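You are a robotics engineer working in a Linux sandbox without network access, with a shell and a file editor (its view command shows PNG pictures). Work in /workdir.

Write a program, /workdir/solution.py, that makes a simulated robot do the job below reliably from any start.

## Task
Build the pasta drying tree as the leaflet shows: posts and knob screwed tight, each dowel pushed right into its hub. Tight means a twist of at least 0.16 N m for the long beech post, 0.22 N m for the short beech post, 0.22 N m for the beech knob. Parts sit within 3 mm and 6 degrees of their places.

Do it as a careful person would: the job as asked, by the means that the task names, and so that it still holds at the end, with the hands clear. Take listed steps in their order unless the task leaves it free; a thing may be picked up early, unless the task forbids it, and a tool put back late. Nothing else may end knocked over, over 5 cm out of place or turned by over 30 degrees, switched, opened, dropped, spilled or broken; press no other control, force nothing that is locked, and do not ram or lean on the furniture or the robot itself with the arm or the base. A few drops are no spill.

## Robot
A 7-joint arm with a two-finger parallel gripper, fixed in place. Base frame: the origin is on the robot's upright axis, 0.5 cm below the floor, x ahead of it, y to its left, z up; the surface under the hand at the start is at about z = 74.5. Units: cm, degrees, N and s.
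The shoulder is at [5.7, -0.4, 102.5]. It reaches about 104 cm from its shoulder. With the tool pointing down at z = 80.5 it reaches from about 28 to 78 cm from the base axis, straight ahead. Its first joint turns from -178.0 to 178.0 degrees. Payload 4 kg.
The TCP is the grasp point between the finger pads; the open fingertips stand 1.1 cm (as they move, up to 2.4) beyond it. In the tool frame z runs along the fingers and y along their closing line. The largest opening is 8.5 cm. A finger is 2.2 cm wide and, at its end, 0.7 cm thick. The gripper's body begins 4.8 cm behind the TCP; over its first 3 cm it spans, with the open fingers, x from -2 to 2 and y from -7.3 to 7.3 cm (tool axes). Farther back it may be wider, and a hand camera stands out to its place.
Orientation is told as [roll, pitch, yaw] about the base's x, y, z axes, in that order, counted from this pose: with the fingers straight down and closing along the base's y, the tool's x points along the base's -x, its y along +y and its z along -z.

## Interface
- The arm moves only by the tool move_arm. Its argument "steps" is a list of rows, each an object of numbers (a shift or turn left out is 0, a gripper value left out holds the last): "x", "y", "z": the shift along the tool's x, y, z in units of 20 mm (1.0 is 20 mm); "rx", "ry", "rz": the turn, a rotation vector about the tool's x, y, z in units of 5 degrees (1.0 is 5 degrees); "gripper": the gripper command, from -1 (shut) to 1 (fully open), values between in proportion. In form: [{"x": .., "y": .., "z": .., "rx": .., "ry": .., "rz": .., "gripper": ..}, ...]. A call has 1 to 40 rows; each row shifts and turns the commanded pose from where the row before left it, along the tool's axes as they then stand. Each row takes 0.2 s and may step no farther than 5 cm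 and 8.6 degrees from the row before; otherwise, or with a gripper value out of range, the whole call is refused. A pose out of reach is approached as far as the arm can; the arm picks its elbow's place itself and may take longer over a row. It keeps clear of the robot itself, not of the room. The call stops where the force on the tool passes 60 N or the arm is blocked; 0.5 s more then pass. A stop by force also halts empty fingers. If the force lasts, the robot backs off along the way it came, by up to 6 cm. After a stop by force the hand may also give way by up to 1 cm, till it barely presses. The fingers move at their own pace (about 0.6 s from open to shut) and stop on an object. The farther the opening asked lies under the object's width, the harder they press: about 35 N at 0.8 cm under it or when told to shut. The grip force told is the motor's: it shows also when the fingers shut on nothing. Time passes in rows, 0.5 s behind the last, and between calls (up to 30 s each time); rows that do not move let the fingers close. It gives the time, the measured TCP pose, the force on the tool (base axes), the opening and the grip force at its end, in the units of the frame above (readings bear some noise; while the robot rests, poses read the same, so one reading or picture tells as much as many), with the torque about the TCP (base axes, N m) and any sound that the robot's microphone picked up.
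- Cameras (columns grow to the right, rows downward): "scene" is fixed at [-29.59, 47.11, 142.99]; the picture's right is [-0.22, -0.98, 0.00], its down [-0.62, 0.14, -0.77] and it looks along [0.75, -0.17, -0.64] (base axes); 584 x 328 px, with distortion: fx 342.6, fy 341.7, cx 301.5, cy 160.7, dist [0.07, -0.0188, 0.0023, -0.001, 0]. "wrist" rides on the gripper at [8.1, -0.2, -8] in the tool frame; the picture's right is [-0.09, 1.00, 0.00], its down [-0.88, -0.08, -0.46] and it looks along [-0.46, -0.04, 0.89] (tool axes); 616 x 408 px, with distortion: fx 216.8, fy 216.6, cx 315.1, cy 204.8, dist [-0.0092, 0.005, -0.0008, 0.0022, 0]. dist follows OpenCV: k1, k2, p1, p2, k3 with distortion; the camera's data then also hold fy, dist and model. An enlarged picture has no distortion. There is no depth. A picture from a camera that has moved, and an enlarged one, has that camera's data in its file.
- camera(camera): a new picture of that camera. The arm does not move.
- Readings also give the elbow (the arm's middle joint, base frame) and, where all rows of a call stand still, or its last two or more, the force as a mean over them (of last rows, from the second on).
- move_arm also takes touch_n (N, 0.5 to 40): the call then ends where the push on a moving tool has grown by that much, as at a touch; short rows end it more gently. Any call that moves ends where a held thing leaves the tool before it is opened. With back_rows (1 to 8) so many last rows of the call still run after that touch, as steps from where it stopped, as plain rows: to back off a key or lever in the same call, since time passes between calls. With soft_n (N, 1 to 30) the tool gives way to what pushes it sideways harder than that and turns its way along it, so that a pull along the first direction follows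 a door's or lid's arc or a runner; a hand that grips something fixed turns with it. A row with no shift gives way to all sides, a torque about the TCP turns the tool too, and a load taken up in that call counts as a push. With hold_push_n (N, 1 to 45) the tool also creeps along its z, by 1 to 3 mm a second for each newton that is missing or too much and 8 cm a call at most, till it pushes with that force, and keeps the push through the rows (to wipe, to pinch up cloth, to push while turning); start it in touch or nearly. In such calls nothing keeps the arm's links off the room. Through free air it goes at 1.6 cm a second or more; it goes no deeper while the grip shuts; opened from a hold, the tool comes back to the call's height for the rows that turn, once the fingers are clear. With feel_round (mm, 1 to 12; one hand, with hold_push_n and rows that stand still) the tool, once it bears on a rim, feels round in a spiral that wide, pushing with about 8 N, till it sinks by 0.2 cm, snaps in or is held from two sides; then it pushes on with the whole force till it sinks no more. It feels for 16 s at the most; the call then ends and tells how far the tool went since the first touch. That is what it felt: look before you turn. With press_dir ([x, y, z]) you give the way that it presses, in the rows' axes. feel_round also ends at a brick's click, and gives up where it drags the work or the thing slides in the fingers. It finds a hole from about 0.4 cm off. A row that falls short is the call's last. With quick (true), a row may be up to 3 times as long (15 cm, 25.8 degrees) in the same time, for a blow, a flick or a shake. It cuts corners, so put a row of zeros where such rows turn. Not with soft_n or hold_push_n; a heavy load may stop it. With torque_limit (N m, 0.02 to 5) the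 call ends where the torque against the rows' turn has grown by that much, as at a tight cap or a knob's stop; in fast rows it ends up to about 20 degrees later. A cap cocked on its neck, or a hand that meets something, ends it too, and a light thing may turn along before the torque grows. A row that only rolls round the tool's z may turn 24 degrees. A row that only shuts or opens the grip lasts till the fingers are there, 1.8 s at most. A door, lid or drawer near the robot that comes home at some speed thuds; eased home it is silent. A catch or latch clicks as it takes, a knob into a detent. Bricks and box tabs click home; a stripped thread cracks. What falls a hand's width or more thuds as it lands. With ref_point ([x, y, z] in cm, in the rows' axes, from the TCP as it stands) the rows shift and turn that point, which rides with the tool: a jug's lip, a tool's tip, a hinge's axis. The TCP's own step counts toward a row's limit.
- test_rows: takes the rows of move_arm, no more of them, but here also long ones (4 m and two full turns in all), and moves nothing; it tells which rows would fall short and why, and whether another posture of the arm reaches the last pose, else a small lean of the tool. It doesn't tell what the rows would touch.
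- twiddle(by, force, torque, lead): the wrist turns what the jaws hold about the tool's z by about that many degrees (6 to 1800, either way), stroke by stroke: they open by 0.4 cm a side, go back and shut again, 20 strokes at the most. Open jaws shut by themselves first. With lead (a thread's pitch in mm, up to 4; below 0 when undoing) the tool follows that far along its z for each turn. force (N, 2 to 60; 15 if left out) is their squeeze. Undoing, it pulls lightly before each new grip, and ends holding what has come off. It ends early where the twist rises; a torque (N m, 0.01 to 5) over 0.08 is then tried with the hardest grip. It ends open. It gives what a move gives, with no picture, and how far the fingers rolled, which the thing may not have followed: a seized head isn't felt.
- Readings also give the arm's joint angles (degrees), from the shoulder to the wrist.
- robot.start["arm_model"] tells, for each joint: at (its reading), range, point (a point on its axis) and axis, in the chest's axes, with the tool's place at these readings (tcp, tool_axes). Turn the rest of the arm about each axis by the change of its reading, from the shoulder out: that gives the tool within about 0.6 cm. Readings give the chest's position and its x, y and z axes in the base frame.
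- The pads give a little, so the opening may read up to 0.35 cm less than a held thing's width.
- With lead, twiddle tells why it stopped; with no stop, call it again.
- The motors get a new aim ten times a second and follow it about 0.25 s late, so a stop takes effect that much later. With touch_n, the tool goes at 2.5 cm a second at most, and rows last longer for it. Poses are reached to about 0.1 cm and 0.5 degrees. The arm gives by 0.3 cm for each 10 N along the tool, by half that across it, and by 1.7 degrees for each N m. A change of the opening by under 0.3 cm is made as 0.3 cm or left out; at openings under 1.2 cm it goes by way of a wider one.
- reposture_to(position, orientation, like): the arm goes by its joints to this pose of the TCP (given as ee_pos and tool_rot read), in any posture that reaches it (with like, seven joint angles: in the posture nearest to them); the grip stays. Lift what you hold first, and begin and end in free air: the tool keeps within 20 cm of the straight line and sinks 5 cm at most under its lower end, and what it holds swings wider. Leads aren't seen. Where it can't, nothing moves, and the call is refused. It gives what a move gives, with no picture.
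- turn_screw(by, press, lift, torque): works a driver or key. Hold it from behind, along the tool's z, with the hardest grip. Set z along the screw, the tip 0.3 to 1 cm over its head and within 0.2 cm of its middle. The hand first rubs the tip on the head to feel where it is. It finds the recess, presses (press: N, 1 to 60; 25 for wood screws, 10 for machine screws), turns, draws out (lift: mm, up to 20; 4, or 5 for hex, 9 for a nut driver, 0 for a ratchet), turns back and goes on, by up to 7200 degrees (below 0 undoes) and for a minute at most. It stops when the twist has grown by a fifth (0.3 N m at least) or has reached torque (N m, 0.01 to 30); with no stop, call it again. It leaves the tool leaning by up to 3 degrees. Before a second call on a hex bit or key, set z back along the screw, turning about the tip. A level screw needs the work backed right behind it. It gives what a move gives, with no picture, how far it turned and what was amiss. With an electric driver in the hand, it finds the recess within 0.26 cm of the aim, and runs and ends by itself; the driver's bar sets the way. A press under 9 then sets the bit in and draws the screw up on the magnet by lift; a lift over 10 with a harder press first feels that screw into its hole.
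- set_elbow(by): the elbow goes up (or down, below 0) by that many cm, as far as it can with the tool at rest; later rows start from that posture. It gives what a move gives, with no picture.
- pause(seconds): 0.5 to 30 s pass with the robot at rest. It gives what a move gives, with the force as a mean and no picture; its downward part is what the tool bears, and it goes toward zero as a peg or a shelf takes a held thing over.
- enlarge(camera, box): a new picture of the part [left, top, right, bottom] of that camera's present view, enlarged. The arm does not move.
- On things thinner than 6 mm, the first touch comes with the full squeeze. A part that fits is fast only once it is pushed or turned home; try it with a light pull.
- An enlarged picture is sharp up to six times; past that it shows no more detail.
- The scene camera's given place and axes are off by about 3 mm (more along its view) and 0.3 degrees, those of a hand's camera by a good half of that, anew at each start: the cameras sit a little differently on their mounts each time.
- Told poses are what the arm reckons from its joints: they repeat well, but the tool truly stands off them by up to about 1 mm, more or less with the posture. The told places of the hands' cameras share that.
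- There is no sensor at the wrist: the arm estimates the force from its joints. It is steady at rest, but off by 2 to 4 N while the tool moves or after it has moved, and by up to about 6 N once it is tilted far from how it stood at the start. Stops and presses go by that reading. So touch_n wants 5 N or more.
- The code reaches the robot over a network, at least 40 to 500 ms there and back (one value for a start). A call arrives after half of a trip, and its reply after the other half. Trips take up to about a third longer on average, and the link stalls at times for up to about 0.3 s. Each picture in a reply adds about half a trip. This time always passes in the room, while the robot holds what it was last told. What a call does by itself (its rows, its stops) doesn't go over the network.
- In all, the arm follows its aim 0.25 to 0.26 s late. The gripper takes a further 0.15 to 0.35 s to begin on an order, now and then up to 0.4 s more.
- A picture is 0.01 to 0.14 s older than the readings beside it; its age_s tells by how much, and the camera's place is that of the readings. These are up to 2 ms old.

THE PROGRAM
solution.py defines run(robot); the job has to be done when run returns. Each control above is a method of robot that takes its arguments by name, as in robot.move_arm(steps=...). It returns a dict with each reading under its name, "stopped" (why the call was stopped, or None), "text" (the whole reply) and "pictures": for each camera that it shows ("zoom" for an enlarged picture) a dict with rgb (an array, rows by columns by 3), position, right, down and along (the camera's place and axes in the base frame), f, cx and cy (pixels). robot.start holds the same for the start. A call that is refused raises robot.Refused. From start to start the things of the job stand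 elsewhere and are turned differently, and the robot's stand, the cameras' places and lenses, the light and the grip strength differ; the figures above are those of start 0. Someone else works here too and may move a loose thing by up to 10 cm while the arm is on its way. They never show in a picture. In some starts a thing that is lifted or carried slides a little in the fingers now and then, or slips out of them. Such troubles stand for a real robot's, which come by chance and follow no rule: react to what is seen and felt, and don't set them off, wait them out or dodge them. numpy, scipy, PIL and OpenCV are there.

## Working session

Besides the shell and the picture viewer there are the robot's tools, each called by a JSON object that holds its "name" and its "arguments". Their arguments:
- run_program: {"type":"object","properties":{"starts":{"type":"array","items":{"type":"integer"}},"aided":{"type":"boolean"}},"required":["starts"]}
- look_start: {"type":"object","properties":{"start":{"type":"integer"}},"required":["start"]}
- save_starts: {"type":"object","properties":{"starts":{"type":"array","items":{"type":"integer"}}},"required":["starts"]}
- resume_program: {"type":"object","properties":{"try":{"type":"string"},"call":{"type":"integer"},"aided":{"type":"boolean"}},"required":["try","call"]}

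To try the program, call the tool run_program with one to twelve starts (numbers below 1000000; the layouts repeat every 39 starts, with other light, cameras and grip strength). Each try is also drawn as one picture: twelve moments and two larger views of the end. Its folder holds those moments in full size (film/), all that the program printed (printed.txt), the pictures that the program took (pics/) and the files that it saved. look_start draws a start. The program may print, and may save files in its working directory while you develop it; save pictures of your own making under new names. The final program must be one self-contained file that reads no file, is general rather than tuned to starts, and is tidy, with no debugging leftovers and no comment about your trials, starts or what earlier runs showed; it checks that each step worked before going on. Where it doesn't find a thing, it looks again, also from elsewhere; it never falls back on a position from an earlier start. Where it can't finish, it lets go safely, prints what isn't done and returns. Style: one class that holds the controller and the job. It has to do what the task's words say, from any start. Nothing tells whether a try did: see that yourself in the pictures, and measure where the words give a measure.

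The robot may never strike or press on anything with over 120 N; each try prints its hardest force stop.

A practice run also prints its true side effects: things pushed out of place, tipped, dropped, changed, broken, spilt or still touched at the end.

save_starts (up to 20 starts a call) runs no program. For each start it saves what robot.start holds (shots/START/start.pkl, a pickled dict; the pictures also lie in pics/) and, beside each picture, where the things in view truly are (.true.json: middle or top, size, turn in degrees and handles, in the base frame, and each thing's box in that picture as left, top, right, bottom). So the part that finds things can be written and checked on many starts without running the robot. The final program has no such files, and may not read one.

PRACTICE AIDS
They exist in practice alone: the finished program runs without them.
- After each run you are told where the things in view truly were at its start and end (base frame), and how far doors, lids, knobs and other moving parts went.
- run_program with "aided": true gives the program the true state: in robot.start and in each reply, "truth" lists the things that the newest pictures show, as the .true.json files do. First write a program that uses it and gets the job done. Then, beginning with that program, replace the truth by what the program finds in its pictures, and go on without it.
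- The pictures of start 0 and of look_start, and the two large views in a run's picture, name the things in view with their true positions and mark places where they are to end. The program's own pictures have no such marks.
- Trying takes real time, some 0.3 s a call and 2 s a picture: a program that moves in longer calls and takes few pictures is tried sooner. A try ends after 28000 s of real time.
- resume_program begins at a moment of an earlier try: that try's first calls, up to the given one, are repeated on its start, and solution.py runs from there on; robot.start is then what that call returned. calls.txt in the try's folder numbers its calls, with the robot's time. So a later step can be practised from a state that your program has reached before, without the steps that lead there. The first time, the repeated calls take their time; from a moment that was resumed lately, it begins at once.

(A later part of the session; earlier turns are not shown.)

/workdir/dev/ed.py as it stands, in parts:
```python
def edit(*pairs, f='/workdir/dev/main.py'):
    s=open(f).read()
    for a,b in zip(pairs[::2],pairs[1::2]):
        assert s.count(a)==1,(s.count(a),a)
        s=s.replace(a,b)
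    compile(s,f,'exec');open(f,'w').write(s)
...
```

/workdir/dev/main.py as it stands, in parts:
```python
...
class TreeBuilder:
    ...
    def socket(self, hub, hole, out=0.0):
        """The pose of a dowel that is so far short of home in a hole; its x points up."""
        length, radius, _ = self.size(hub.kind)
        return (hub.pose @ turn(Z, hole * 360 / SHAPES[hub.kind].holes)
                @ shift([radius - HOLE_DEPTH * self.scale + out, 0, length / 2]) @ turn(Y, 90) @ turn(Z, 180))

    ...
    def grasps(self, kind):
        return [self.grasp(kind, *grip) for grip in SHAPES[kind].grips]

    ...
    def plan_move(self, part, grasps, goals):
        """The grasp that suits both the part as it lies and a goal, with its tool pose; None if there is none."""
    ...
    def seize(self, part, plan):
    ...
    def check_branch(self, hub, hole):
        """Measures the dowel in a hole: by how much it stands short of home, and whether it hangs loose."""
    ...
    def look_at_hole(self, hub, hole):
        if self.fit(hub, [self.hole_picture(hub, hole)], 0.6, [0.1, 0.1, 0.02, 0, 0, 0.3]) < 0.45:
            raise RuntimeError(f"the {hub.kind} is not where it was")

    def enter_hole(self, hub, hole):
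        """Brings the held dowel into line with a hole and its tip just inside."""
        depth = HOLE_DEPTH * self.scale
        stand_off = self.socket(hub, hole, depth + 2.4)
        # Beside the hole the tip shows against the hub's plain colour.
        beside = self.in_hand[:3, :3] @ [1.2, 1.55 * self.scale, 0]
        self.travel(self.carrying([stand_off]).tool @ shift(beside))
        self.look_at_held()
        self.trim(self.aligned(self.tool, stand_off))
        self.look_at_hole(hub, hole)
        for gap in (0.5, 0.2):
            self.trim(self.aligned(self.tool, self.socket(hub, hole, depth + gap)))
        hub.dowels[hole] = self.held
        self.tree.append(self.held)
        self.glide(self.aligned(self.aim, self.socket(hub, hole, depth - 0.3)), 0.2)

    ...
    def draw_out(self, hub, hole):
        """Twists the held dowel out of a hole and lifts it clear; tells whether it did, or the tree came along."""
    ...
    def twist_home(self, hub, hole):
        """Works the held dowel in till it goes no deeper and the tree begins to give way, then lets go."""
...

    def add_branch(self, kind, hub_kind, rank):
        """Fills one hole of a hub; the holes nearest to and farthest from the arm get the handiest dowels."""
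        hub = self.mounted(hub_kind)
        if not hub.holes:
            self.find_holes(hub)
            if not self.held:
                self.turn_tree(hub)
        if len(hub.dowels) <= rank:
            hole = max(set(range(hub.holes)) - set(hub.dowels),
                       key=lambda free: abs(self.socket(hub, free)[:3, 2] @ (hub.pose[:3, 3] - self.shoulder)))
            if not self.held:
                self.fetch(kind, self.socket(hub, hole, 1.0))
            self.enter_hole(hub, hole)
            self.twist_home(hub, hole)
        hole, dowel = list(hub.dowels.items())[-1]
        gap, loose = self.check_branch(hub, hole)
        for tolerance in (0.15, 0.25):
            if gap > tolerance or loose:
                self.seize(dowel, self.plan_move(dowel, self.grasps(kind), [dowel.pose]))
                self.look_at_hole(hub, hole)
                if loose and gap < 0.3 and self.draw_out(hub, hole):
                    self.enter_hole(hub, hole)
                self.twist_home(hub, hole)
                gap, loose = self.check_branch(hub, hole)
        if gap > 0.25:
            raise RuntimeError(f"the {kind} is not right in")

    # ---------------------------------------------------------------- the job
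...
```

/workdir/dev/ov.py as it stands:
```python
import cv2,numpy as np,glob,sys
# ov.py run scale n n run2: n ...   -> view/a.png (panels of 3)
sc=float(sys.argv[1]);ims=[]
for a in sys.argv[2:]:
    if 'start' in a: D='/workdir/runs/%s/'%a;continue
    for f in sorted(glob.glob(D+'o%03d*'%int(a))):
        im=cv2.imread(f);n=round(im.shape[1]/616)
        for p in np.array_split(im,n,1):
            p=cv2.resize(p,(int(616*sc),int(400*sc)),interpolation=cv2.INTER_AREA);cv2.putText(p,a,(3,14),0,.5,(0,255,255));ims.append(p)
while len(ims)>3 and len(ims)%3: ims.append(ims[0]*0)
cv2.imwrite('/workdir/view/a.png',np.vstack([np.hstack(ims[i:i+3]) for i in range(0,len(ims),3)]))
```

```bash
cd /workdir; echo ------; cat dev/x3.py; echo ------; cat dev/mk.py
```

```text
------
def setup(b):
    b.read(b.robot.start); b.aim=b.tool; b.quiet=True
    hub=b.mounted('green hub'); b.find_holes(hub)
    hole=min(range(5),key=lambda h:abs(bearing(b.socket(hub,h)[:3,2])-33))
    d=hub.dowels[hole]=new_part('short dowel',b.socket(hub,hole)); b.tree.append(d)
    print('X',b.check_branch(hub,hole))
    b.seize(d,b.plan_move(d,b.grasps(d.kind),[d.pose])); b.look_at_hole(hub,hole)
    return hub,hole,d
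def custom(b):
    hub,hole,d=setup(b)
    S=b.socket(hub,hole); T0=b.aligned(b.tool,S)
    def go(g,roll=0,x=0,y=0,pace=.15):
        b.aim=b.tool if 0 else b.aim
        b.glide(S@shift([x,y,g])@turn(Z,roll)@inv(S)@T0,pace)
        return '%.2f:%.0f'%(apply(inv(S),d.pose[:3,3])[2],(b.robot.last['contact_force']@S[:3,:3])[2])
    def f(s): return float(s.split(':')[1])
    def F(): return '%.2f:%.0f'%(apply(inv(S),d.pose[:3,3])[2],(b.robot.last['contact_force']@S[:3,:3])[2])
    def P(g,x=0,y=0,p=0,w=0): return S@shift([x,y,g])@turn(Y,p)@turn(X,w)@inv(S)@T0
    def trim(T): b.aim=b.tool; b.glide(T,.5)
    def out():
        fs=[]
        for k in range(14):
            b.twist(-.45); o=F(); fs.append(f(o))
            if float(o.split(':')[0])>1.9 and f(o)>-3: break
        else: raise KeyboardInterrupt
        return min(fs)
    out()
    res={}
    try:
      def enter(rub):
        depth=HOLE_DEPTH*b.scale; stand_off=b.socket(hub,hole,depth+2.4)
        b.travel(b.carrying([stand_off]).tool@shift(b.in_hand[:3,:3]@[1.2,1.55*b.scale,0]))
        b.look_at_held(); b.trim(b.aligned(b.tool,stand_off))
        if b.fit(hub,[b.hole_picture(hub,hole)],.6,[.1,.1,.02,0,0,1])<.5: raise KeyboardInterrupt
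        for gap in (.5,.2): b.trim(b.aligned(b.tool,b.socket(hub,hole,depth+gap)))
        hub.dowels[hole]=d; b.tree.append(d)
        A=lambda g,x: b.aligned(b.aim,b.socket(hub,hole,depth-g)@shift(x*X))
        if rub: b.follow([A(g,x) for g,x in ((-.1,0),(0,0),(.1,0),(.17,-.04),(.24,-.08),(.31,-.12),(.38,-.16),(.42,-.16),(.42,-.08),(.42,0))])
        else: b.glide(A(.3,0),.2)
      for i,style in enumerate(('plain','rub')*26):
        b.glide(P(2.8),.3); b.tree.remove(hub.dowels.pop(hole))
        b.glide(shift(1.5*S[:3,2]+6*Z)@b.aim)
        enter(style=='rub'); S=b.socket(hub,hole); T0=b.aligned(b.tool,S)
        b.twist(.45); o=F()
        res.setdefault(style,[]).append('%s/%.0f'%(o.split(':')[1],out()))
    finally:
      for k,v in res.items(): print('X',k,*v)
Dev.state=lambda s:b''
------
import sys
# mk.py [state=file] [stop=name] [v=1] [extra=file]
o=dict(a.split('=') for a in sys.argv[1:])
s=open('/workdir/dev/main.py').read()+open('/workdir/dev/harness.py').read()
s+='STATE=%r\nSTOP=%r\nVERBOSE=%s\nKEEP=1\n'%(open(o['state']).read() if 'state' in o else None,o.get('stop'),o.get('v',0))
if 'extra' in o: s+=open(o['extra']).read()
compile(s,'s','exec');open('/workdir/solution.py','w').write(s)
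```

```bash
cd /workdir && cat dev/x2.py; echo -----; cat dev/harness.py; echo ----; ls runs | tail -30; ls runs/044_start829/*.b64 runs/046_start829/*.b64; cat dev/ed.py
```

```text
def custom(b):
    b.read(b.robot.start); b.aim=b.tool
    g=b.glide
    def gl(*a,**k):
        r=g(*a,**k); L=b.robot.last; b.say('glide',r,L['ee_pos'],L['tool_rot'],L['contact_force'],L['moment'],L['gripper_width'],[(t['centre'],t['yaw'],t['tilt']) for t in b.robot.truth if 'base' in t['name']]); return r
    b.glide=gl
    hub=b.mounted('green hub'); b.find_holes(hub); b.turn_tree(hub)
    del b.glide
    for kind,hk in BRANCHES:
        b.add_branch(kind,hk,0)
        hub=b.mounted(hk); hole,dowel=list(hub.dowels.items())[-1]
        print('== forced draw')
        b.seize(dowel, b.plan_move(dowel, b.grasps(kind), [dowel.pose])); b.look_at_hole(hub,hole)
        r=b.draw_out(hub,hole); print('drawn',r)
        if r: b.enter_hole(hub,hole)
        b.twist_home(hub,hole); print(b.check_branch(hub,hole))
Dev.state=lambda s:b''
-----


# ======================= development harness =======================
import pickle, time, base64, zlib, traceback
np.set_printoptions(precision=2, suppress=True, linewidth=220)
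class Spy:
    def __init__(s, robot):
        s._r = robot; s.start = robot.start; s.Refused = robot.Refused; s.n = 0; s.truth = []; s.clock = 0; s.last = robot.start
    def __getattr__(s, name):
        def call(**kw):
            s.n += 1
            r = getattr(s._r, name)(**kw)
            if r.get('truth'): s.truth = r['truth']
            s.clock = r.get('clock', s.clock)
            if 'ee_pos' in r: s.last = r
            if name == 'set_elbow': return r
            if name not in ('move_arm', 'enlarge', 'camera') or r.get('stopped') or 'out of reach' in r['text'] or 'heard' in r['text'] or 'hold_push_n' in kw:
                extra = [l[:150] for l in r['text'].split('\n') if any(w in l for w in ('heard', 'rolled', 'reach', 'stopped', 'felt', 'strokes'))]
                print(f'   #{s.n} t{s.clock:.0f} {name}', np.array(r['ee_pos']), 'F', np.round(r['contact_force']), 'q', np.round(r['joint angles']).astype(int), extra)
            if 'feel_round' in kw: print('   FEEL', [l for l in r['text'].split('\n') if not l.startswith(('ee_', 'tool_', 'joint', 'elbow', 'chest', 'clock', 'gripper', 'moment', 'contact'))])
            return r
        return call
class Dev(TreeBuilder):
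    quiet = False; shots = 0
    def say(s, *a): print(f'   #{s.robot.n} t{s.robot.clock:.0f}', *a)
    def terr(s, p):
        L, _, stud = s.size(p.kind); c = apply(p.pose, (L + stud) / 2 * Z)
        ts = [t for t in s.robot.truth if t['name'].replace('beech ', '').replace('marble ', '') == p.kind]
        if not ts: return ''
        t = min(ts, key=lambda t: norm(c - t['centre'])); o = 'ERR %s tilt %s/%.1f' % (c - t['centre'], t['tilt'], np.degrees(np.arccos(np.clip(p.pose[2, 2], -1, 1))))
        if p.holes: n = 360 / p.holes; o += ' yaw %.1f' % ((bearing(p.pose[:3, 0]) - t['yaw'] + n / 2) % n - n / 2)
        if p.kind == 'base': o += ' S %.3f/%.3f' % (s.scale, t['size'][0] / 17)
        return o
    def draw(s, v, parts):
        im = v.rgb[..., ::-1].clip(0, 255).astype(np.uint8).copy()
        for p in parts:
            e = s.edges(p, v, .15)
            for (x, y), f, n in zip(s.project(v, e.points), e.found, e.seen):
                if 0 <= x < im.shape[1] - 1 and 0 <= y < im.shape[0] - 1:
                    cv2.circle(im, (int(x + .5), int(y + .5)), int(e.pixel < .04), (255, 255, 0) if f else (0, 0, 255) if n else (255, 0, 255), -1)
        return im
    def pad(s, im):
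        k = min(616 / im.shape[1], 400 / im.shape[0]); im = cv2.resize(im, (int(im.shape[1] * k), int(im.shape[0] * k)), interpolation=cv2.INTER_AREA)
        return cv2.copyMakeBorder(im, 0, 400 - im.shape[0], 0, 616 - im.shape[1], 0)
    def fit(s, part, views, reach, slack, basis=None, calibrate=False):
        before = part.pose
        if s.quiet != 1 and KEEP:
            s.fits.append(dict(n=s.robot.n, kind=part.kind, pose=before, holes=part.holes, views=[v.id for v in views], args=(reach, slack, basis, calibrate), state=s.state(), truth=s.robot.truth))
        m = s.merit = super().fit(part, views, reach, slack, basis, calibrate)
        if not s.quiet:
            B = np.eye(3) if basis is None else basis[:3, :3]
            s.say('fit', part.kind, '%.2f' % m, 'd', (part.pose - before)[:3, 3] @ B, (turning(part.pose @ inv(before)) @ B).round(1), s.terr(part))
            cv2.imwrite('o%03d_%s.jpg' % (s.robot.n, part.kind.replace(' ', '')), np.hstack([s.pad(s.draw(v, [part])) for v in views[-2:]]))
        return m
    def view(s, picture):
        v = super().view(picture); v.id = s.robot.n
        if KEEP: s.pics[v.id] = ({**picture, 'rgb': cv2.imencode('.jpg', picture['rgb'][..., ::-1], [1, 97, cv2.IMWRITE_JPEG_SAMPLING_FACTOR, cv2.IMWRITE_JPEG_SAMPLING_FACTOR_444])[1]}, s.opening)
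        return v
    def find_parts(s, chart, views):
        s.quiet = True; f = super().find_parts(chart, views); s.quiet = False
        if KEEP: s.fits.append(dict(n=s.robot.n, kind='survey', views=[v.id for v in views], state=s.state(), truth=s.robot.truth))
        s.say('survey', len(f), 'missing', {k: s.missing(k, f + s.tree + [s.held] * bool(s.held)) for k in SHAPES if s.missing(k, f + s.tree + [s.held] * bool(s.held))})
        cv2.imwrite('o%03d_survey.jpg' % s.robot.n, np.hstack([s.draw(v, f + s.tree)[:400] for v in views]))
        return f
    def route(s, goal):
        t = time.time(); r = super().route(goal)
        if time.time() - t > 3: s.say('slow route %.0fs' % (time.time() - t))
        return r
    def travel(s, goal):
        super().travel(goal); d = inv(s.within_reach(goal)) @ s.tool
        if VERBOSE or norm(d[:3, 3]) > .4: s.say('at', s.tool[:3, 3].round(1), 'off', d[:3, 3], turning(d).round(1), 'q', s.angles.round().astype(int), s.joints(s.tool).round().astype(int))
    def trim(s, goal):
        super().trim(goal); d = inv(goal) @ s.tool
        if VERBOSE or norm(d[:3, 3]) > .1: s.say('trim off', d[:3, 3], turning(d).round(1))
    def plan_move(s, part, grasps, goals):
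        p = super().plan_move(part, grasps, goals)
        s.say('plan', part.kind, s.middle(part).round(1), p and ('cost %.2f' % p.cost, [g is p.grasp for g in grasps].index(True), s.joints(p.tool).round().astype(int).tolist()))
        return p
    def take(s, part, plan):
        super().take(part, plan); s.say('took', part.kind, s.opening, '%.2f' % plan.grasp.width, s.robot.last['gripper_force'])
    def lean(s, hub, hole, e, push=1):
        s.quiet = 2
        try: v = super().lean(hub, hole, e, push)
        finally: s.quiet = False
        s.say('SHORT %.2f/%.2f' % (v + s.shortfall(hub, hole), v), 'pos', apply(inv(s.socket(hub, hole)), s.held.pose[:3, 3]), 'F', (s.robot.last['contact_force'] @ s.socket(hub, hole)[:3, :3]).round(1), 'm %.2f' % s.merit, s.tgap(hub, s.held)); return v
    def tgap(s, hub, d):
        h = [t for t in s.robot.truth if t['name'] == hub.kind]; ds = [t for t in s.robot.truth if t['name'] == d.kind]
        if not (h and ds): return ''
        t = min(ds, key=lambda t: norm(s.middle(d) - t['centre']))
        return 'true %.2f' % (norm(np.subtract(t['centre'], h[0]['centre'])) - s.size(d.kind)[0] / 2 - (2.94 - HOLE_DEPTH) * s.scale)
    def check_branch(s, hub, hole):
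        v = super().check_branch(hub, hole); s.say('GAP %.2f' % v[0], s.tgap(hub, hub.dowels[hole]), 'pitch %.1f' % np.degrees(hub.dowels[hole].pose[2, 2])); return v
    def release(s):
        if s.held and s.held in s.tree and 'dowel' not in s.held.kind: s.say('SET', s.held.kind, (s.tool @ s.in_hand - s.held.pose)[:3, 3], 'F', s.robot.last['contact_force'])
        super().release()
    def state(s):
        return zlib.compress(pickle.dumps({k: v for k, v in vars(s).items() if k not in ('robot', 'lens', 'fits', 'pics', 'ground', 'done')}))
    def persist(s, step, *a):
        name = '_'.join([step.__name__, *map(str, a)]).replace(' ', '')
        if name in s.done and name != 'withdraw': return True
        if s.done and s.done[-1] == STOP: raise KeyboardInterrupt
        print('==', name, 'call', s.robot.n, 't %.0f real %.0f' % (s.robot.clock, time.time() - T0))
        ok = super().persist(step, *a)
        if ok:
            s.done.append(name)
            open('state_%s_%d.b64' % (name, s.robot.n), 'wb').write(base64.b64encode(zlib.compress(pickle.dumps((s.state(), s.ground, s.done, {**s.lens, 'rgb': s.lens['rgb'] * 0}, s.robot.n)))))
        return ok
def run(robot):
    global T0
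    T0 = time.time(); spy = Spy(robot)
    if STATE:
        b = Dev.__new__(Dev); st, b.ground, b.done, b.lens, spy.n = pickle.loads(zlib.decompress(base64.b64decode(STATE)))
        vars(b).update(pickle.loads(zlib.decompress(st))); b.robot = spy; vars(b).setdefault('letdowns', [])
        for p in b.tree + b.loose: vars(p).setdefault('dowels', {})
    else:
        b = Dev(spy); b.done = []
    b.fits = []; b.pics = {}
    try: (globals().get('custom') or Dev.build)(b)
    except KeyboardInterrupt: pass
    except Exception: print('CRASH', traceback.format_exc()[-1200:])
    if KEEP: pickle.dump((b.fits, b.pics, b.lens), open('log.pkl', 'wb'))
    print('END calls', spy.n, 't %.0f real %.0f' % (spy.clock, time.time() - T0), 'mount', b.mount_error[:3, 3], turning(b.mount_error), b.neutral)
    print('\n' * 2600)
----
042_start101
042_start1037
042_start1141
042_start1245
042_start205
042_start309
042_start413
042_start517
042_start621
042_start725
042_start829
042_start933
043_start829
044_start725
044_start829
045_start829
046_start829
047_start829
048_start829
049_start829
050_start829
051_start829
052_start829
053_start829
054_start829
055_start829
056_start829
057_start829
058_start829
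059_start829
runs/044_start829/state_add_branch_longdowel_redhub_0_523.b64
runs/044_start829/state_add_branch_longdowel_redhub_1_561.b64
runs/044_start829/state_add_branch_longdowel_redhub_2_597.b64
runs/044_start829/state_add_branch_longdowel_redhub_3_634.b64
runs/044_start829/state_add_branch_longdowel_redhub_4_671.b64
runs/044_start829/state_add_branch_longdowel_redhub_5_709.b64
runs/044_start829/state_add_branch_shortdowel_greenhub_0_255.b64
runs/044_start829/state_add_branch_shortdowel_greenhub_1_311.b64
runs/044_start829/state_add_branch_shortdowel_greenhub_2_348.b64
runs/044_start829/state_add_branch_shortdowel_greenhub_3_406.b64
runs/044_start829/state_add_branch_shortdowel_greenhub_4_465.b64
runs/044_start829/state_get_bearings_34.b64
runs/044_start829/state_place_base_45.b64
runs/044_start829/state_stack_greenhub_100.b64
runs/044_start829/state_stack_knob_192.b64
runs/044_start829/state_stack_longpost_80.b64
runs/044_start829/state_stack_redhub_156.b64
runs/044_start829/state_stack_shortpost_134.b64
runs/044_start829/state_withdraw_710.b64
def edit(*pairs, f='/workdir/dev/main.py'):
    s=open(f).read()
    for a,b in zip(pairs[::2],pairs[1::2]):
        assert s.count(a)==1,(s.count(a),a)
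        s=s.replace(a,b)
    compile(s,f,'exec');open(f,'w').write(s)
def method(name,new,f='/workdir/dev/main.py'):
    import re
    s=open(f).read();a=s.index('    def %s('%name);m=re.search(r'\n\n(    def |    @|    # ---|\ndef )',s[a:])
    s=s[:a]+new.strip('\n')+s[a+m.start():] if new else s[:a]+s[a+m.start()+2:]
    compile(s,f,'exec');open(f,'w').write(s)ls: cannot access 'runs/046_start829/*.b64': No such file or directory
```

```bash
cd /workdir && diff dev/main.py solution.py && echo same && grep -n "for nudge\|for tolerance\|for gap in" dev/main.py
```

```text
same
783:        for nudge in 3 * doubt * np.array([0 * Z, -Z, X, -X, Y, -Y] if tilt else [0 * Z]):
1230:        for gap in (0.5, 0.2):
1309:        for tolerance in (0.15, 0.25):
```

```bash
cd /workdir/dev && cp main.py main_059.py && python - <<'E'
from ed import *
edit("for nudge in 3 * doubt * np.array([0 * Z, -Z, X, -X, Y, -Y] if tilt else [0 * Z]):",
     "for nudge in 3 * doubt * np.array([0 * Z, -Z, X, -X, Y, -Y] if tilt and part not in self.tree else [0 * Z]):",
     "for gap in (0.5, 0.2):", "for gap in (0.8, 0.5):",
     "self.socket(hub, hole, depth - 0.3)), 0.2)", "self.socket(hub, hole, depth - 0.35)), 0.2)",
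'''        hole, dowel = list(hub.dowels.items())[-1]
        gap, loose = self.check_branch(hub, hole)
        for tolerance in (0.15, 0.25):
            if gap > tolerance or loose:
                self.seize(dowel, self.plan_move(dowel, self.grasps(kind), [dowel.pose]))
                self.look_at_hole(hub, hole)
                if loose and gap < 0.3 and self.draw_out(hub, hole):
                    self.enter_hole(hub, hole)
                self.twist_home(hub, hole)
                gap, loose = self.check_branch(hub, hole)
        if gap > 0.25:
            raise RuntimeError(f"the {kind} is not right in")
''','''        self.secure_branch(hub, list(hub.dowels)[-1])
''',
'''    def add_branch(self''','''    def secure_branch(self, hub, hole):
        """Checks a dowel; one that stands short is pushed on, and one that hangs loose is set in afresh."""
        dowel, firm = hub.dowels[hole], False
        gap, sags = self.check_branch(hub, hole)
        for tolerance in (0.15, 0.25, 0.25, 0.25):
            loose = sags and not firm
            if gap <= tolerance and not loose:
                return
            self.seize(dowel, self.plan_move(dowel, self.grasps(dowel.kind), [dowel.pose]))
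            self.look_at_hole(hub, hole)
            if loose and gap < 0.3:
                firm = not self.draw_out(hub, hole)
                if not firm:
                    self.enter_hole(hub, hole)
            self.twist_home(hub, hole)
            gap, sags = self.check_branch(hub, hole)
        if gap > 0.25:
            raise RuntimeError(f"the {dowel.kind} is not right in")

    def add_branch(self''')
E
awk 'length>120' main.py; cd ..; python dev/mk.py state=runs/044_start829/state_stack_knob_192.b64 extra=dev/x2.py && echo ok
```

```text
ok
```

{"name": "resume_program", "arguments": {"try": "044_start829", "call": 192, "aided": true}}

```text
start 829: the program ran to its end; ended at 1325 s after 253 calls; force stops 0; side effects: none; picture: runs/060_start829/film.png
truly, at the start (base frame, cm): marble base middle [47.8, 25.3, 75.7], turned -70.0 degrees; green hub middle [31.8, 16.9, 75.4], turned -140.0 degrees; short dowel middle [33.6, 62.6, 76.0], turned -23.0 degrees; short dowel middle [36.6, 61.3, 76.0], turned -23.0 degrees; short dowel middle [39.4, 60.2, 76.0], turned -23.0 degrees; short dowel middle [42.6, 58.9, 76.0], turned -23.0 degrees; short dowel middle [45.6, 57.6, 76.0], turned -23.0 degrees; red hub middle [33.6, 39.5, 75.4], turned 76.0 degrees; long dowel middle [63.6, 4.8, 76.0], turned -57.0 degrees; long dowel middle [65.2, 2.2, 76.0], turned -57.0 degrees; long dowel middle [67.1, -0.6, 76.0], turned -57.0 degrees; long dowel middle [68.9, -3.3, 76.0], turned -57.0 degrees; long dowel middle [70.7, -6.0, 76.0], turned -57.0 degrees; long dowel middle [72.5, -8.7, 76.0], turned -57.0 degrees; long beech post middle [60.8, 19.2, 75.8], turned -114.0 degrees; short beech post middle [53.0, 52.0, 75.8], turned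 -142.0 degrees
truly, at the end (base frame, cm): marble base middle [45.1, 25.7, 75.7], turned -115.0 degrees; green hub middle [45.2, 25.7, 90.3], turned 175.0 degrees; short dowel middle [33.6, 62.6, 76.0], turned -23.0 degrees; short dowel middle [36.6, 61.3, 76.0], turned -23.0 degrees; short dowel middle [39.4, 60.2, 76.0], turned -23.0 degrees; short dowel middle [42.6, 58.9, 76.0], turned -23.0 degrees; short dowel middle [51.1, 29.3, 90.3], turned 121.0 degrees; red hub middle [45.1, 25.7, 100.7], turned 6.0 degrees; long dowel middle [54.5, 26.7, 100.7], turned -84.0 degrees; long dowel middle [65.2, 2.2, 76.0], turned -57.0 degrees; long dowel middle [67.1, -0.6, 76.0], turned -57.0 degrees; long dowel middle [68.9, -3.3, 76.0], turned -57.0 degrees; long dowel middle [70.7, -6.0, 76.0], turned -57.0 degrees; long dowel middle [72.5, -8.7, 76.0], turned -57.0 degrees; long beech post middle [45.1, 25.7, 84.5], turned 153.0 degrees; short beech post middle [45.1, 25.7, 97.4], turned -87.0 degrees
```

```bash
cd /workdir && grep . runs/060_start829/printed.txt | grep -v "glide\|trim off" | cut -c1-170 | sed -n 12,140p
```

```text
   #220 t918 fit short dowel 0.75 d [-0.01  1.13 -0.11] [-0.6  0.2 -0. ] ERR [-0.01 -0.26  0.06] tilt 90/89.3
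   #224 t926 fit short dowel 0.74 d [ 0.03 -0.04 -0.01] [-0.1  0.  -0. ] ERR [ 0.04 -0.27  0.04] tilt 90/89.2
   #224 t926 fit short dowel 0.71 d [0.06 0.1  0.01] [ 0.  -0.  -0.1] ERR [ 0.06 -0.13 -0.24] tilt 90/89.3
   #224 t926 fit short dowel 0.74 d [-0.26 -0.03 -0.01] [-0.1  0.  -0. ] ERR [ 0.04 -0.26  0.04] tilt 90/89.2
   #224 t926 fit short dowel 0.75 d [ 0.33 -0.04 -0.01] [-0.  0. -0.] ERR [ 0.03 -0.27  0.05] tilt 90/89.2
   #224 t926 fit short dowel 0.75 d [ 0.04 -0.33 -0.02] [-0.  0. -0.] ERR [ 0.04 -0.26  0.04] tilt 90/89.2
   #224 t926 fit short dowel 0.75 d [ 0.03  0.23 -0.01] [-0.  0. -0.] ERR [ 0.03 -0.3   0.05] tilt 90/89.2
   #226 t931 took short dowel 1.21 1.20 30.4
   #230 t944 fit short dowel 0.92 d [-0.05 -0.05  0.05] [ 0.1 -0.3 -0.1] ERR [-0.01 -0.21 -0.1 ] tilt 90/90.0
   #230 t944 fit short dowel 0.93 d [-0.02  0.    0.01] [-0.  -0.2 -0. ] ERR [-0.02 -0.23 -0.12] tilt 90/90.2
   #232 t946 fit green hub 0.80 d [ 0.08  0.04 -0.01] [ 0.  0. -0.] ERR [-0.04 -0.06 -0.08] tilt 0/0.0 yaw -0.6
   #237 t955 SHORT 1.16/0.02 pos [-0.02  0.02  1.15] F [-1.2 -1.   4.8] m 0.85 true 1.26
   #239 t959 SHORT 0.81/-0.00 pos [-0.04  0.05  0.81] F [-1.  -1.1  4.7] m 0.84 true 0.84
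   #241 t963 SHORT 0.41/0.07 pos [0.   0.05 0.34] F [0.2 1.6 6.8] m 0.85 true 0.48
   #247 t972 fit green hub 0.81 d [-0.03 -0.04  0.01] [ 0.  0. -0.] ERR [-0.07 -0.11 -0.07] tilt 0/0.0 yaw -0.6
   #250 t977 fit short dowel 0.93 d [-0.    0.    0.03] [-0.4 -0.  -0. ] ERR [-0.15 -0.2  -0.07] tilt 90/90.0
   #250 t977 GAP 0.44 true 0.55 pitch -0.0
   #250 t977 plan short dowel [50.5 30.3 90.2] ('cost 0.01', 0, [35, 47, 0, 61, 1, 82, 6])
   #252 t982 fit short dowel 0.74 d [ 0.03 -0.01  0.02] [-0.   0.1  0. ] ERR [-0.12 -0.21 -0.06] tilt 90/90.1
   #256 t989 fit short dowel 0.79 d [-0.05  0.05  0.  ] [-0.  0. -0.] ERR [-0.18 -0.16 -0.06] tilt 90/90.1
   #258 t990 fit green hub 0.82 d [-0.01  0.   -0.  ] [0. 0. 0.] ERR [-0.08 -0.11 -0.07] tilt 0/0.0 yaw -0.6
   #260 t994 SHORT 0.17/0.02 pos [0.04 0.05 0.15] F [ 0.5 -0.7  6. ] m 0.84 true 0.27
   #262 t999 SHORT -0.08/0.23 pos [ 0.14  0.1  -0.31] F [-0.3 -0.6  7.9] m 0.83 true -0.02
   #264 t1003 SHORT -0.09/0.24 pos [ 0.12  0.08 -0.32] F [1.7 0.2 7.2] m 0.80 true 0.06
   #270 t1012 fit green hub 0.77 d [-0.   -0.01  0.01] [ 0.  0. -0.] ERR [-0.09 -0.11 -0.06] tilt 0/0.0 yaw -0.6
   #273 t1014 fit short dowel 0.91 d [-0.    0.    0.02] [-0.2  0.3 -0. ] ERR [-0.09 -0.16 -0.03] tilt 90/89.7
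   #273 t1014 GAP 0.02 true 0.05 pitch 0.3
== forced draw
   #273 t1014 plan short dowel [50.1 30.  90.3] ('cost 0.02', 0, [35, 46, 0, 63, 1, 81, 6])
   #275 t1016 fit short dowel 0.75 d [-0.   -0.04  0.01] [-0.   0.   0.1] ERR [-0.09 -0.2  -0.03] tilt 90/89.8
   #279 t1024 fit short dowel 0.78 d [-0.03  0.04  0.  ] [-0.  0.  0.] ERR [-0.13 -0.15 -0.02] tilt 90/89.8
   #281 t1025 fit green hub 0.85 d [-0.03 -0.02 -0.  ] [0. 0. 0.] ERR [-0.12 -0.14 -0.06] tilt 0/0.0 yaw -0.6
   #283 t1029 SHORT -0.03/-0.21 pos [0.   0.06 0.19] F [-0.2 -0.9 -3.6] m 0.80 true 0.20
   #285 t1034 SHORT 0.55/-0.14 pos [0.08 0.07 0.69] F [-0.6  0.8 -0.9] m 0.83 true 0.70
   #287 t1038 SHORT 0.84/-0.11 pos [0.11 0.08 0.96] F [ 0.4 -0.8  0. ] m 0.83 true 0.98
   #289 t1042 SHORT 1.23/-0.08 pos [0.18 0.09 1.31] F [-0.4  1.  -1. ] m 0.85 true 1.34
   #291 t1046 SHORT 1.42/-0.15 pos [0.18 0.07 1.57] F [0.1 0.5 0.4] m 0.82 true 1.62
   #293 t1051 SHORT 1.65/-0.22 pos [0.21 0.03 1.86] F [-0.3  1.1 -0.2] m 0.84 true 1.90
   #295 t1055 SHORT 2.00/-0.18 pos [0.25 0.01 2.18] F [-1.1  0.6 -0.8] m 0.85 true 2.25
   #297 t1059 SHORT 2.32/-0.19 pos [ 0.39 -0.    2.51] F [0.6 2.6 0.8] m 0.83 true 2.54
   #299 t1063 SHORT 2.69/-0.16 pos [0.4  0.02 2.85] F [-0.9 -0.3  0.1] m 0.85 true 2.89
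   #301 t1068 SHORT 3.01/-0.11 pos [0.43 0.05 3.11] F [-0.5  0.9  0.7] m 0.91 true 3.18
   #303 t1072 SHORT 3.50/0.07 pos [0.44 0.11 3.44] F [-0.6  0.8  0.3] m 0.95 true 3.47
drawn True
   #306 t1078 at [55.  33.4 93.5] off [ 0.28  0.19 -0.56] [-0.  -0.1 -0.1] q [56 55 34 48 -6 90  7] [44 53  0 48 19 91 -6]
   #308 t1078 fit short dowel 0.90 d [ 0.06 -0.05  0.23] [ 0.   1.6 -0.1] ERR [ 0.01 -0.16 -0.15] tilt 89/88.7
   #308 t1078 fit short dowel 0.90 d [-0.01  0.    0.01] [-0. -0. -0.] ERR [ 0.   -0.17 -0.17] tilt 89/88.7
   #310 t1080 fit green hub 0.91 d [ 0.14  0.04 -0.01] [0. 0. 0.] ERR [ 0.02 -0.1  -0.08] tilt 0/0.0 yaw -0.6
   #315 t1089 SHORT 1.20/0.00 pos [-0.05 -0.02  1.19] F [-1.2  1.   5.9] m 0.84 true 1.33
   #317 t1094 SHORT 0.83/0.06 pos [-0.03 -0.03  0.77] F [-0.3 -0.   6.8] m 0.84 true 1.04
   #319 t1098 SHORT 0.44/-0.01 pos [-0.07 -0.    0.45] F [-0.  -0.5  3.7] m 0.84 true 0.55
   #321 t1102 SHORT 0.05/0.03 pos [-0.07  0.03  0.02] F [-0.4  0.9  7.4] m 0.82 true 0.20
   #323 t1106 SHORT -0.10/0.18 pos [ 0.01  0.08 -0.28] F [1.8 0.5 7.5] m 0.83 true 0.05
   #325 t1110 SHORT -0.09/0.22 pos [ 0.03  0.06 -0.31] F [0.6 0.2 7.5] m 0.84 true 0.05
   #331 t1119 fit green hub 0.79 d [-0.02 -0.02  0.01] [ 0.  0. -0.] ERR [-0.1  -0.12 -0.07] tilt 0/0.0 yaw 0.4
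   #334 t1123 fit short dowel 0.90 d [ 0.    0.   -0.02] [-0.4 -0.  -0. ] ERR [-0.12 -0.21 -0.07] tilt 90/90.0
   #334 t1123 GAP -0.02 true 0.05 pitch -0.0
(np.float64(-0.019334118614608542), np.False_)
   #341 t1148 fit red hub 0.78 d [ 0.12  0.11 -0.07] [ 0.  0. -0.] ERR [-0.04 -0.12 -0.08] tilt 0/0.0
   #341 t1148 fit red hub 0.81 d [-0.    0.01 -0.01] [ 0.   0.  -0.6] ERR [-0.04 -0.11 -0.09] tilt 0/0.0 yaw 0.1
   #343 t1152 fit knob 0.93 d [ 0.13  0.12 -0.  ] [ 0.  0. -0.] 
   #360 t1190 fit red hub 0.81 d [-0.04 -0.07  0.01] [0. 0. 0.] ERR [-0.03 -0.09 -0.08] tilt 0/0.0
   #360 t1190 fit red hub 0.81 d [-0.  0. -0.] [ 0.   0.  -0.7] ERR [-0.03 -0.09 -0.09] tilt 0/0.0 yaw 0.2
   #360 t1190 plan long dowel [63.4  4.7 76.1] ('cost 0.29', 0, [11, 52, 0, 78, 15, 52, 13])
   #362 t1199 fit long dowel 0.87 d [-0.06 -0.01 -0.08] [ 0.2 -0.3  0.1] ERR [-0.23 -0.05  0.1 ] tilt 90/89.7
   #366 t1206 fit long dowel 0.86 d [-0.04  0.03 -0.01] [ 0. -0. -0.] ERR [-0.27 -0.03  0.1 ] tilt 90/89.7
   #368 t1209 took long dowel 1.21 1.20 29.6
   #371 t1213 fit long dowel 0.57 d [ 0.04 -0.06  0.12] [ 0.1  0.3 -0.1] ERR [-0.05 -0.07  0.04] tilt 89/90.0
   #371 t1213 fit long dowel 0.58 d [ 0.01 -0.   -0.  ] [ 0.  -0.6  0. ] ERR [-0.05 -0.07 -0.04] tilt 89/90.6
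   #372 t1213 fit long dowel 0.63 d [ 0.05 -0.06  0.08] [ 0.1  0.2 -0.1] ERR [-0.04 -0.07  0.07] tilt 89/90.1
   #372 t1213 fit long dowel 0.64 d [ 0.03 -0.02 -0.02] [ 0.  -1.9  0.2] ERR [-0.01 -0.05 -0.18] tilt 89/92.1
   #374 t1213 fit long dowel 0.56 d [ 0.04 -0.05  0.11] [ 0.1  0.3 -0.1] ERR [-0.05 -0.08  0.05] tilt 89/90.0
   #374 t1213 fit long dowel 0.56 d [ 0. -0. -0.] [ 0.  -0.4  0. ] ERR [-0.05 -0.07  0.  ] tilt 89/90.4
   #376 t1217 fit red hub 0.88 d [-0.03  0.07 -0.  ] [ 0.  0. -0.] ERR [-0.05 -0.02 -0.09] tilt 0/0.0 yaw 0.2
   #381 t1226 SHORT 1.05/0.02 pos [-0.06  0.02  1.03] F [-1.4  0.9  3.3] m 0.74 true 1.07
   #383 t1230 SHORT 0.67/0.03 pos [-0.08  0.02  0.64] F [-1.3 -0.2  2.6] m 0.78 true 0.77
   #389 t1238 fit red hub 0.82 d [ 0.04 -0.02  0.01] [ 0.  0. -0.] ERR [-0.01 -0.04 -0.08] tilt 0/0.0 yaw 0.1
   #392 t1241 fit long dowel 0.75 d [-0.   -0.    0.04] [-0.2 -1.3  0. ] ERR [ 0.01 -0.09 -0.17] tilt 89/91.3
   #392 t1241 GAP 0.70 true 0.67 pitch -1.3
   #392 t1241 plan long dowel [ 55.1  26.6 100.4] ('cost 0.01', 0, [27, 40, 0, 54, -3, 93, -21])
   #394 t1243 fit long dowel 0.62 d [-0.   -0.04  0.01] [-0.   0.   0.1] ERR [ 0.01 -0.12 -0.16] tilt 89/91.4
   #398 t1250 fit long dowel 0.61 d [-0.04  0.06  0.  ] [-0.  0.  0.] ERR [-0.03 -0.06 -0.16] tilt 89/91.4
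   #400 t1252 fit red hub 0.71 d [-0.02  0.01 -0.01] [0. 0. 0.] ERR [-0.04 -0.03 -0.08] tilt 0/0.0 yaw 0.1
   #402 t1256 SHORT 0.35/0.02 pos [-0.03  0.08  0.33] F [-0.1  0.6  4.9] m 0.70 true 0.36
   #404 t1260 SHORT 0.01/0.17 pos [ 0.03  0.14 -0.16] F [0.5 0.3 4. ] m 0.70 true 0.17
   #406 t1264 SHORT -0.01/0.27 pos [ 0.01  0.11 -0.29] F [0.8 1.2 4.3] m 0.73 true 0.07
   #412 t1273 fit red hub 0.82 d [0.04 0.01 0.01] [ 0.  0. -0.] ERR [ 0.   -0.12 -0.07] tilt 0/0.0 yaw 0.1
   #415 t1275 fit long dowel 0.93 d [0.   0.   0.09] [-0.4 -0.7  0. ] ERR [ 0.03 -0.17 -0.07] tilt 89/90.7
   #415 t1275 GAP 0.09 true 0.07 pitch -0.7
== forced draw
   #415 t1275 plan long dowel [ 54.5  26.5 100.5] ('cost 0.01', 0, [28, 39, 0, 57, -2, 91, -22])
   #417 t1278 fit long dowel 0.58 d [-0.02  0.02  0.01] [-0.   0.   0.1] ERR [ 0.   -0.14 -0.06] tilt 89/90.7
   #421 t1285 fit long dowel 0.71 d [-0.03  0.03  0.  ] [-0.   0.   0.1] ERR [-0.03 -0.1  -0.06] tilt 89/90.7
   #423 t1286 fit red hub 0.76 d [-0.02  0.03 -0.  ] [0. 0. 0.] ERR [-0.02 -0.09 -0.08] tilt 0/0.0 yaw 0.1
   #425 t1290 SHORT 0.10/-0.06 pos [0.02 0.06 0.15] F [ 0.2  1.  -3. ] m 0.73 true 0.17
   #427 t1294 SHORT 0.24/-0.24 pos [0.08 0.   0.48] F [-0.2  2.  -3.8] m 0.71 true 0.37
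   #429 t1299 SHORT 0.35/-0.48 pos [0.12 0.03 0.83] F [-1.6  1.2 -4.1] m 0.71 true 0.46
drawn False
   #432 t1305 SHORT 0.24/0.06 pos [0.2  0.03 0.18] F [-1.   1.4  4.3] m 0.79 true 0.27
   #434 t1309 SHORT 0.05/0.22 pos [ 0.17  0.06 -0.17] F [-1.2  2.4  5.3] m 0.74 true 0.06
   #436 t1313 SHORT 0.04/0.31 pos [ 0.15  0.04 -0.27] F [0.1 1.4 6.4] m 0.76 true 0.06
   #442 t1322 fit red hub 0.86 d [0.05 0.01 0.01] [ 0.  0. -0.] ERR [ 0.03 -0.08 -0.07] tilt 0/0.0 yaw 0.1
   #445 t1324 fit long dowel 0.92 d [ 0.   -0.    0.05] [-0.6 -0.   0. ] ERR [ 0.02 -0.16 -0.07] tilt 90/90.0
   #445 t1324 GAP 0.05 true 0.07 pitch -0.0
(np.float64(0.047349489755539764), np.False_)
END calls 445 t 1324 real 512 mount [-0.03  0.14 -0.07] [-0.07 -0.03 -0.01] [ 0.03 -0.05]
```

```bash
cd /workdir && python dev/ov.py 1.0 060_start829 371 417 && echo done
```

```text
done
```

View /workdir/view/a.png

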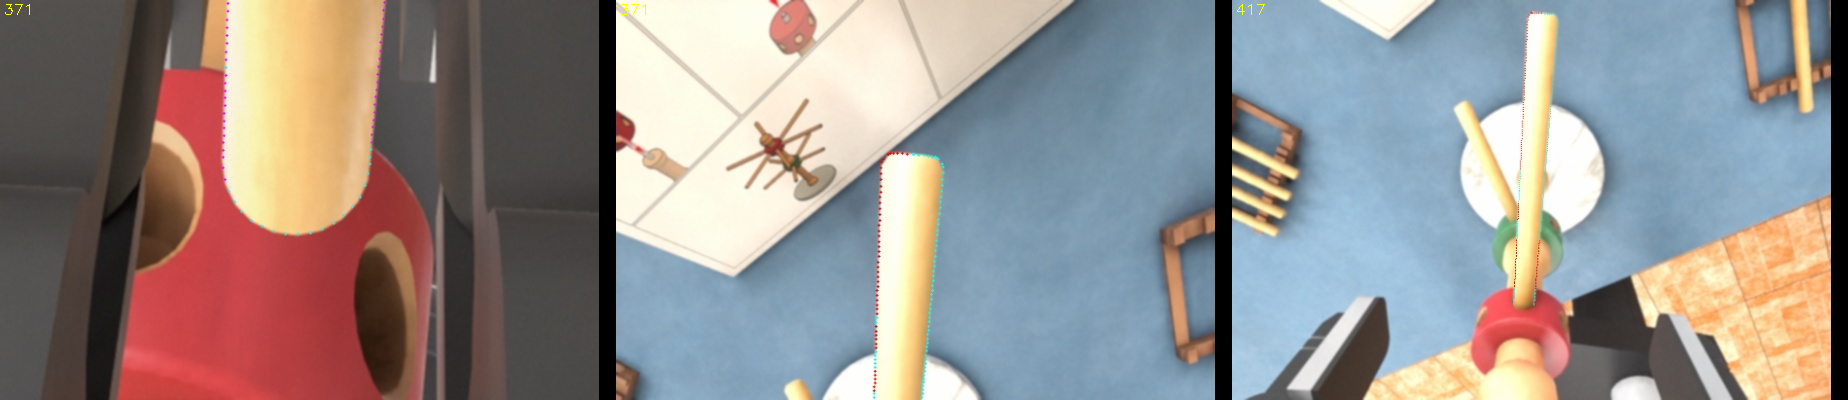

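```bash
cd /workdir/dev && cat off.py; ls ../runs/*/log.pkl | wc -l; nproc
```

```text
# offline replay of logged fits
import sys,glob
exec(open('/workdir/dev/main.py').read()+open('/workdir/dev/harness.py').read());KEEP=0
PAL=np.array([[0,0,0],[200,90,30],[190,190,190],[60,160,230],[0,0,220],[0,170,0]],np.uint8)
class Log:
    def __init__(s,run): s.fits,s.pics,s.lens=pickle.load(open('/workdir/runs/%s/log.pkl'%run,'rb'))
    def get(s,f):
        if isinstance(f,int): f=[x for x in s.fits if x['n']==f][-1]
        b=Dev.__new__(Dev);vars(b).update(pickle.loads(zlib.decompress(f['state'])));b.lens=s.lens;vars(b).setdefault('dowel_lightness',getattr(s,'dl',1.));b.quiet=True;vars(b).setdefault('letdowns',[])
        b.robot=Record(n=f['n'],clock=0,truth=f['truth']);views=[];keep=b.tool,b.opening
        for i in f['views']:
            p,b.opening=s.pics[i];views.append(b.view({**p,'rgb':cv2.imdecode(p['rgb'],1)[...,::-1]}))
        b.place_tool(keep[0]);b.opening=keep[1];part=None
        if 'pose' in f:
            part=next((p for p in b.tree+b.loose+[b.held] if p and p.kind==f['kind'] and np.allclose(p.pose,f['pose'],atol=1e-3)),None) or new_part(f['kind'],f['pose']);part.holes=f['holes']
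        return b,part,views,f
def sheet(ims,cols=3,w=500):
    ims=[cv2.resize(i,None,fx=min(w/i.shape[1],w*.66/i.shape[0]),fy=min(w/i.shape[1],w*.66/i.shape[0]),interpolation=cv2.INTER_AREA) for i in ims]
    H=max(i.shape[0] for i in ims);W=max(i.shape[1] for i in ims)
    ims=[cv2.copyMakeBorder(i,0,H-i.shape[0],0,W-i.shape[1],0) for i in ims]
    while len(ims)%cols: ims.append(ims[0]*0)
    cv2.imwrite('/workdir/view/a.png',np.vstack([np.hstack(ims[i:i+cols]) for i in range(0,len(ims),cols)]))
88
2
```

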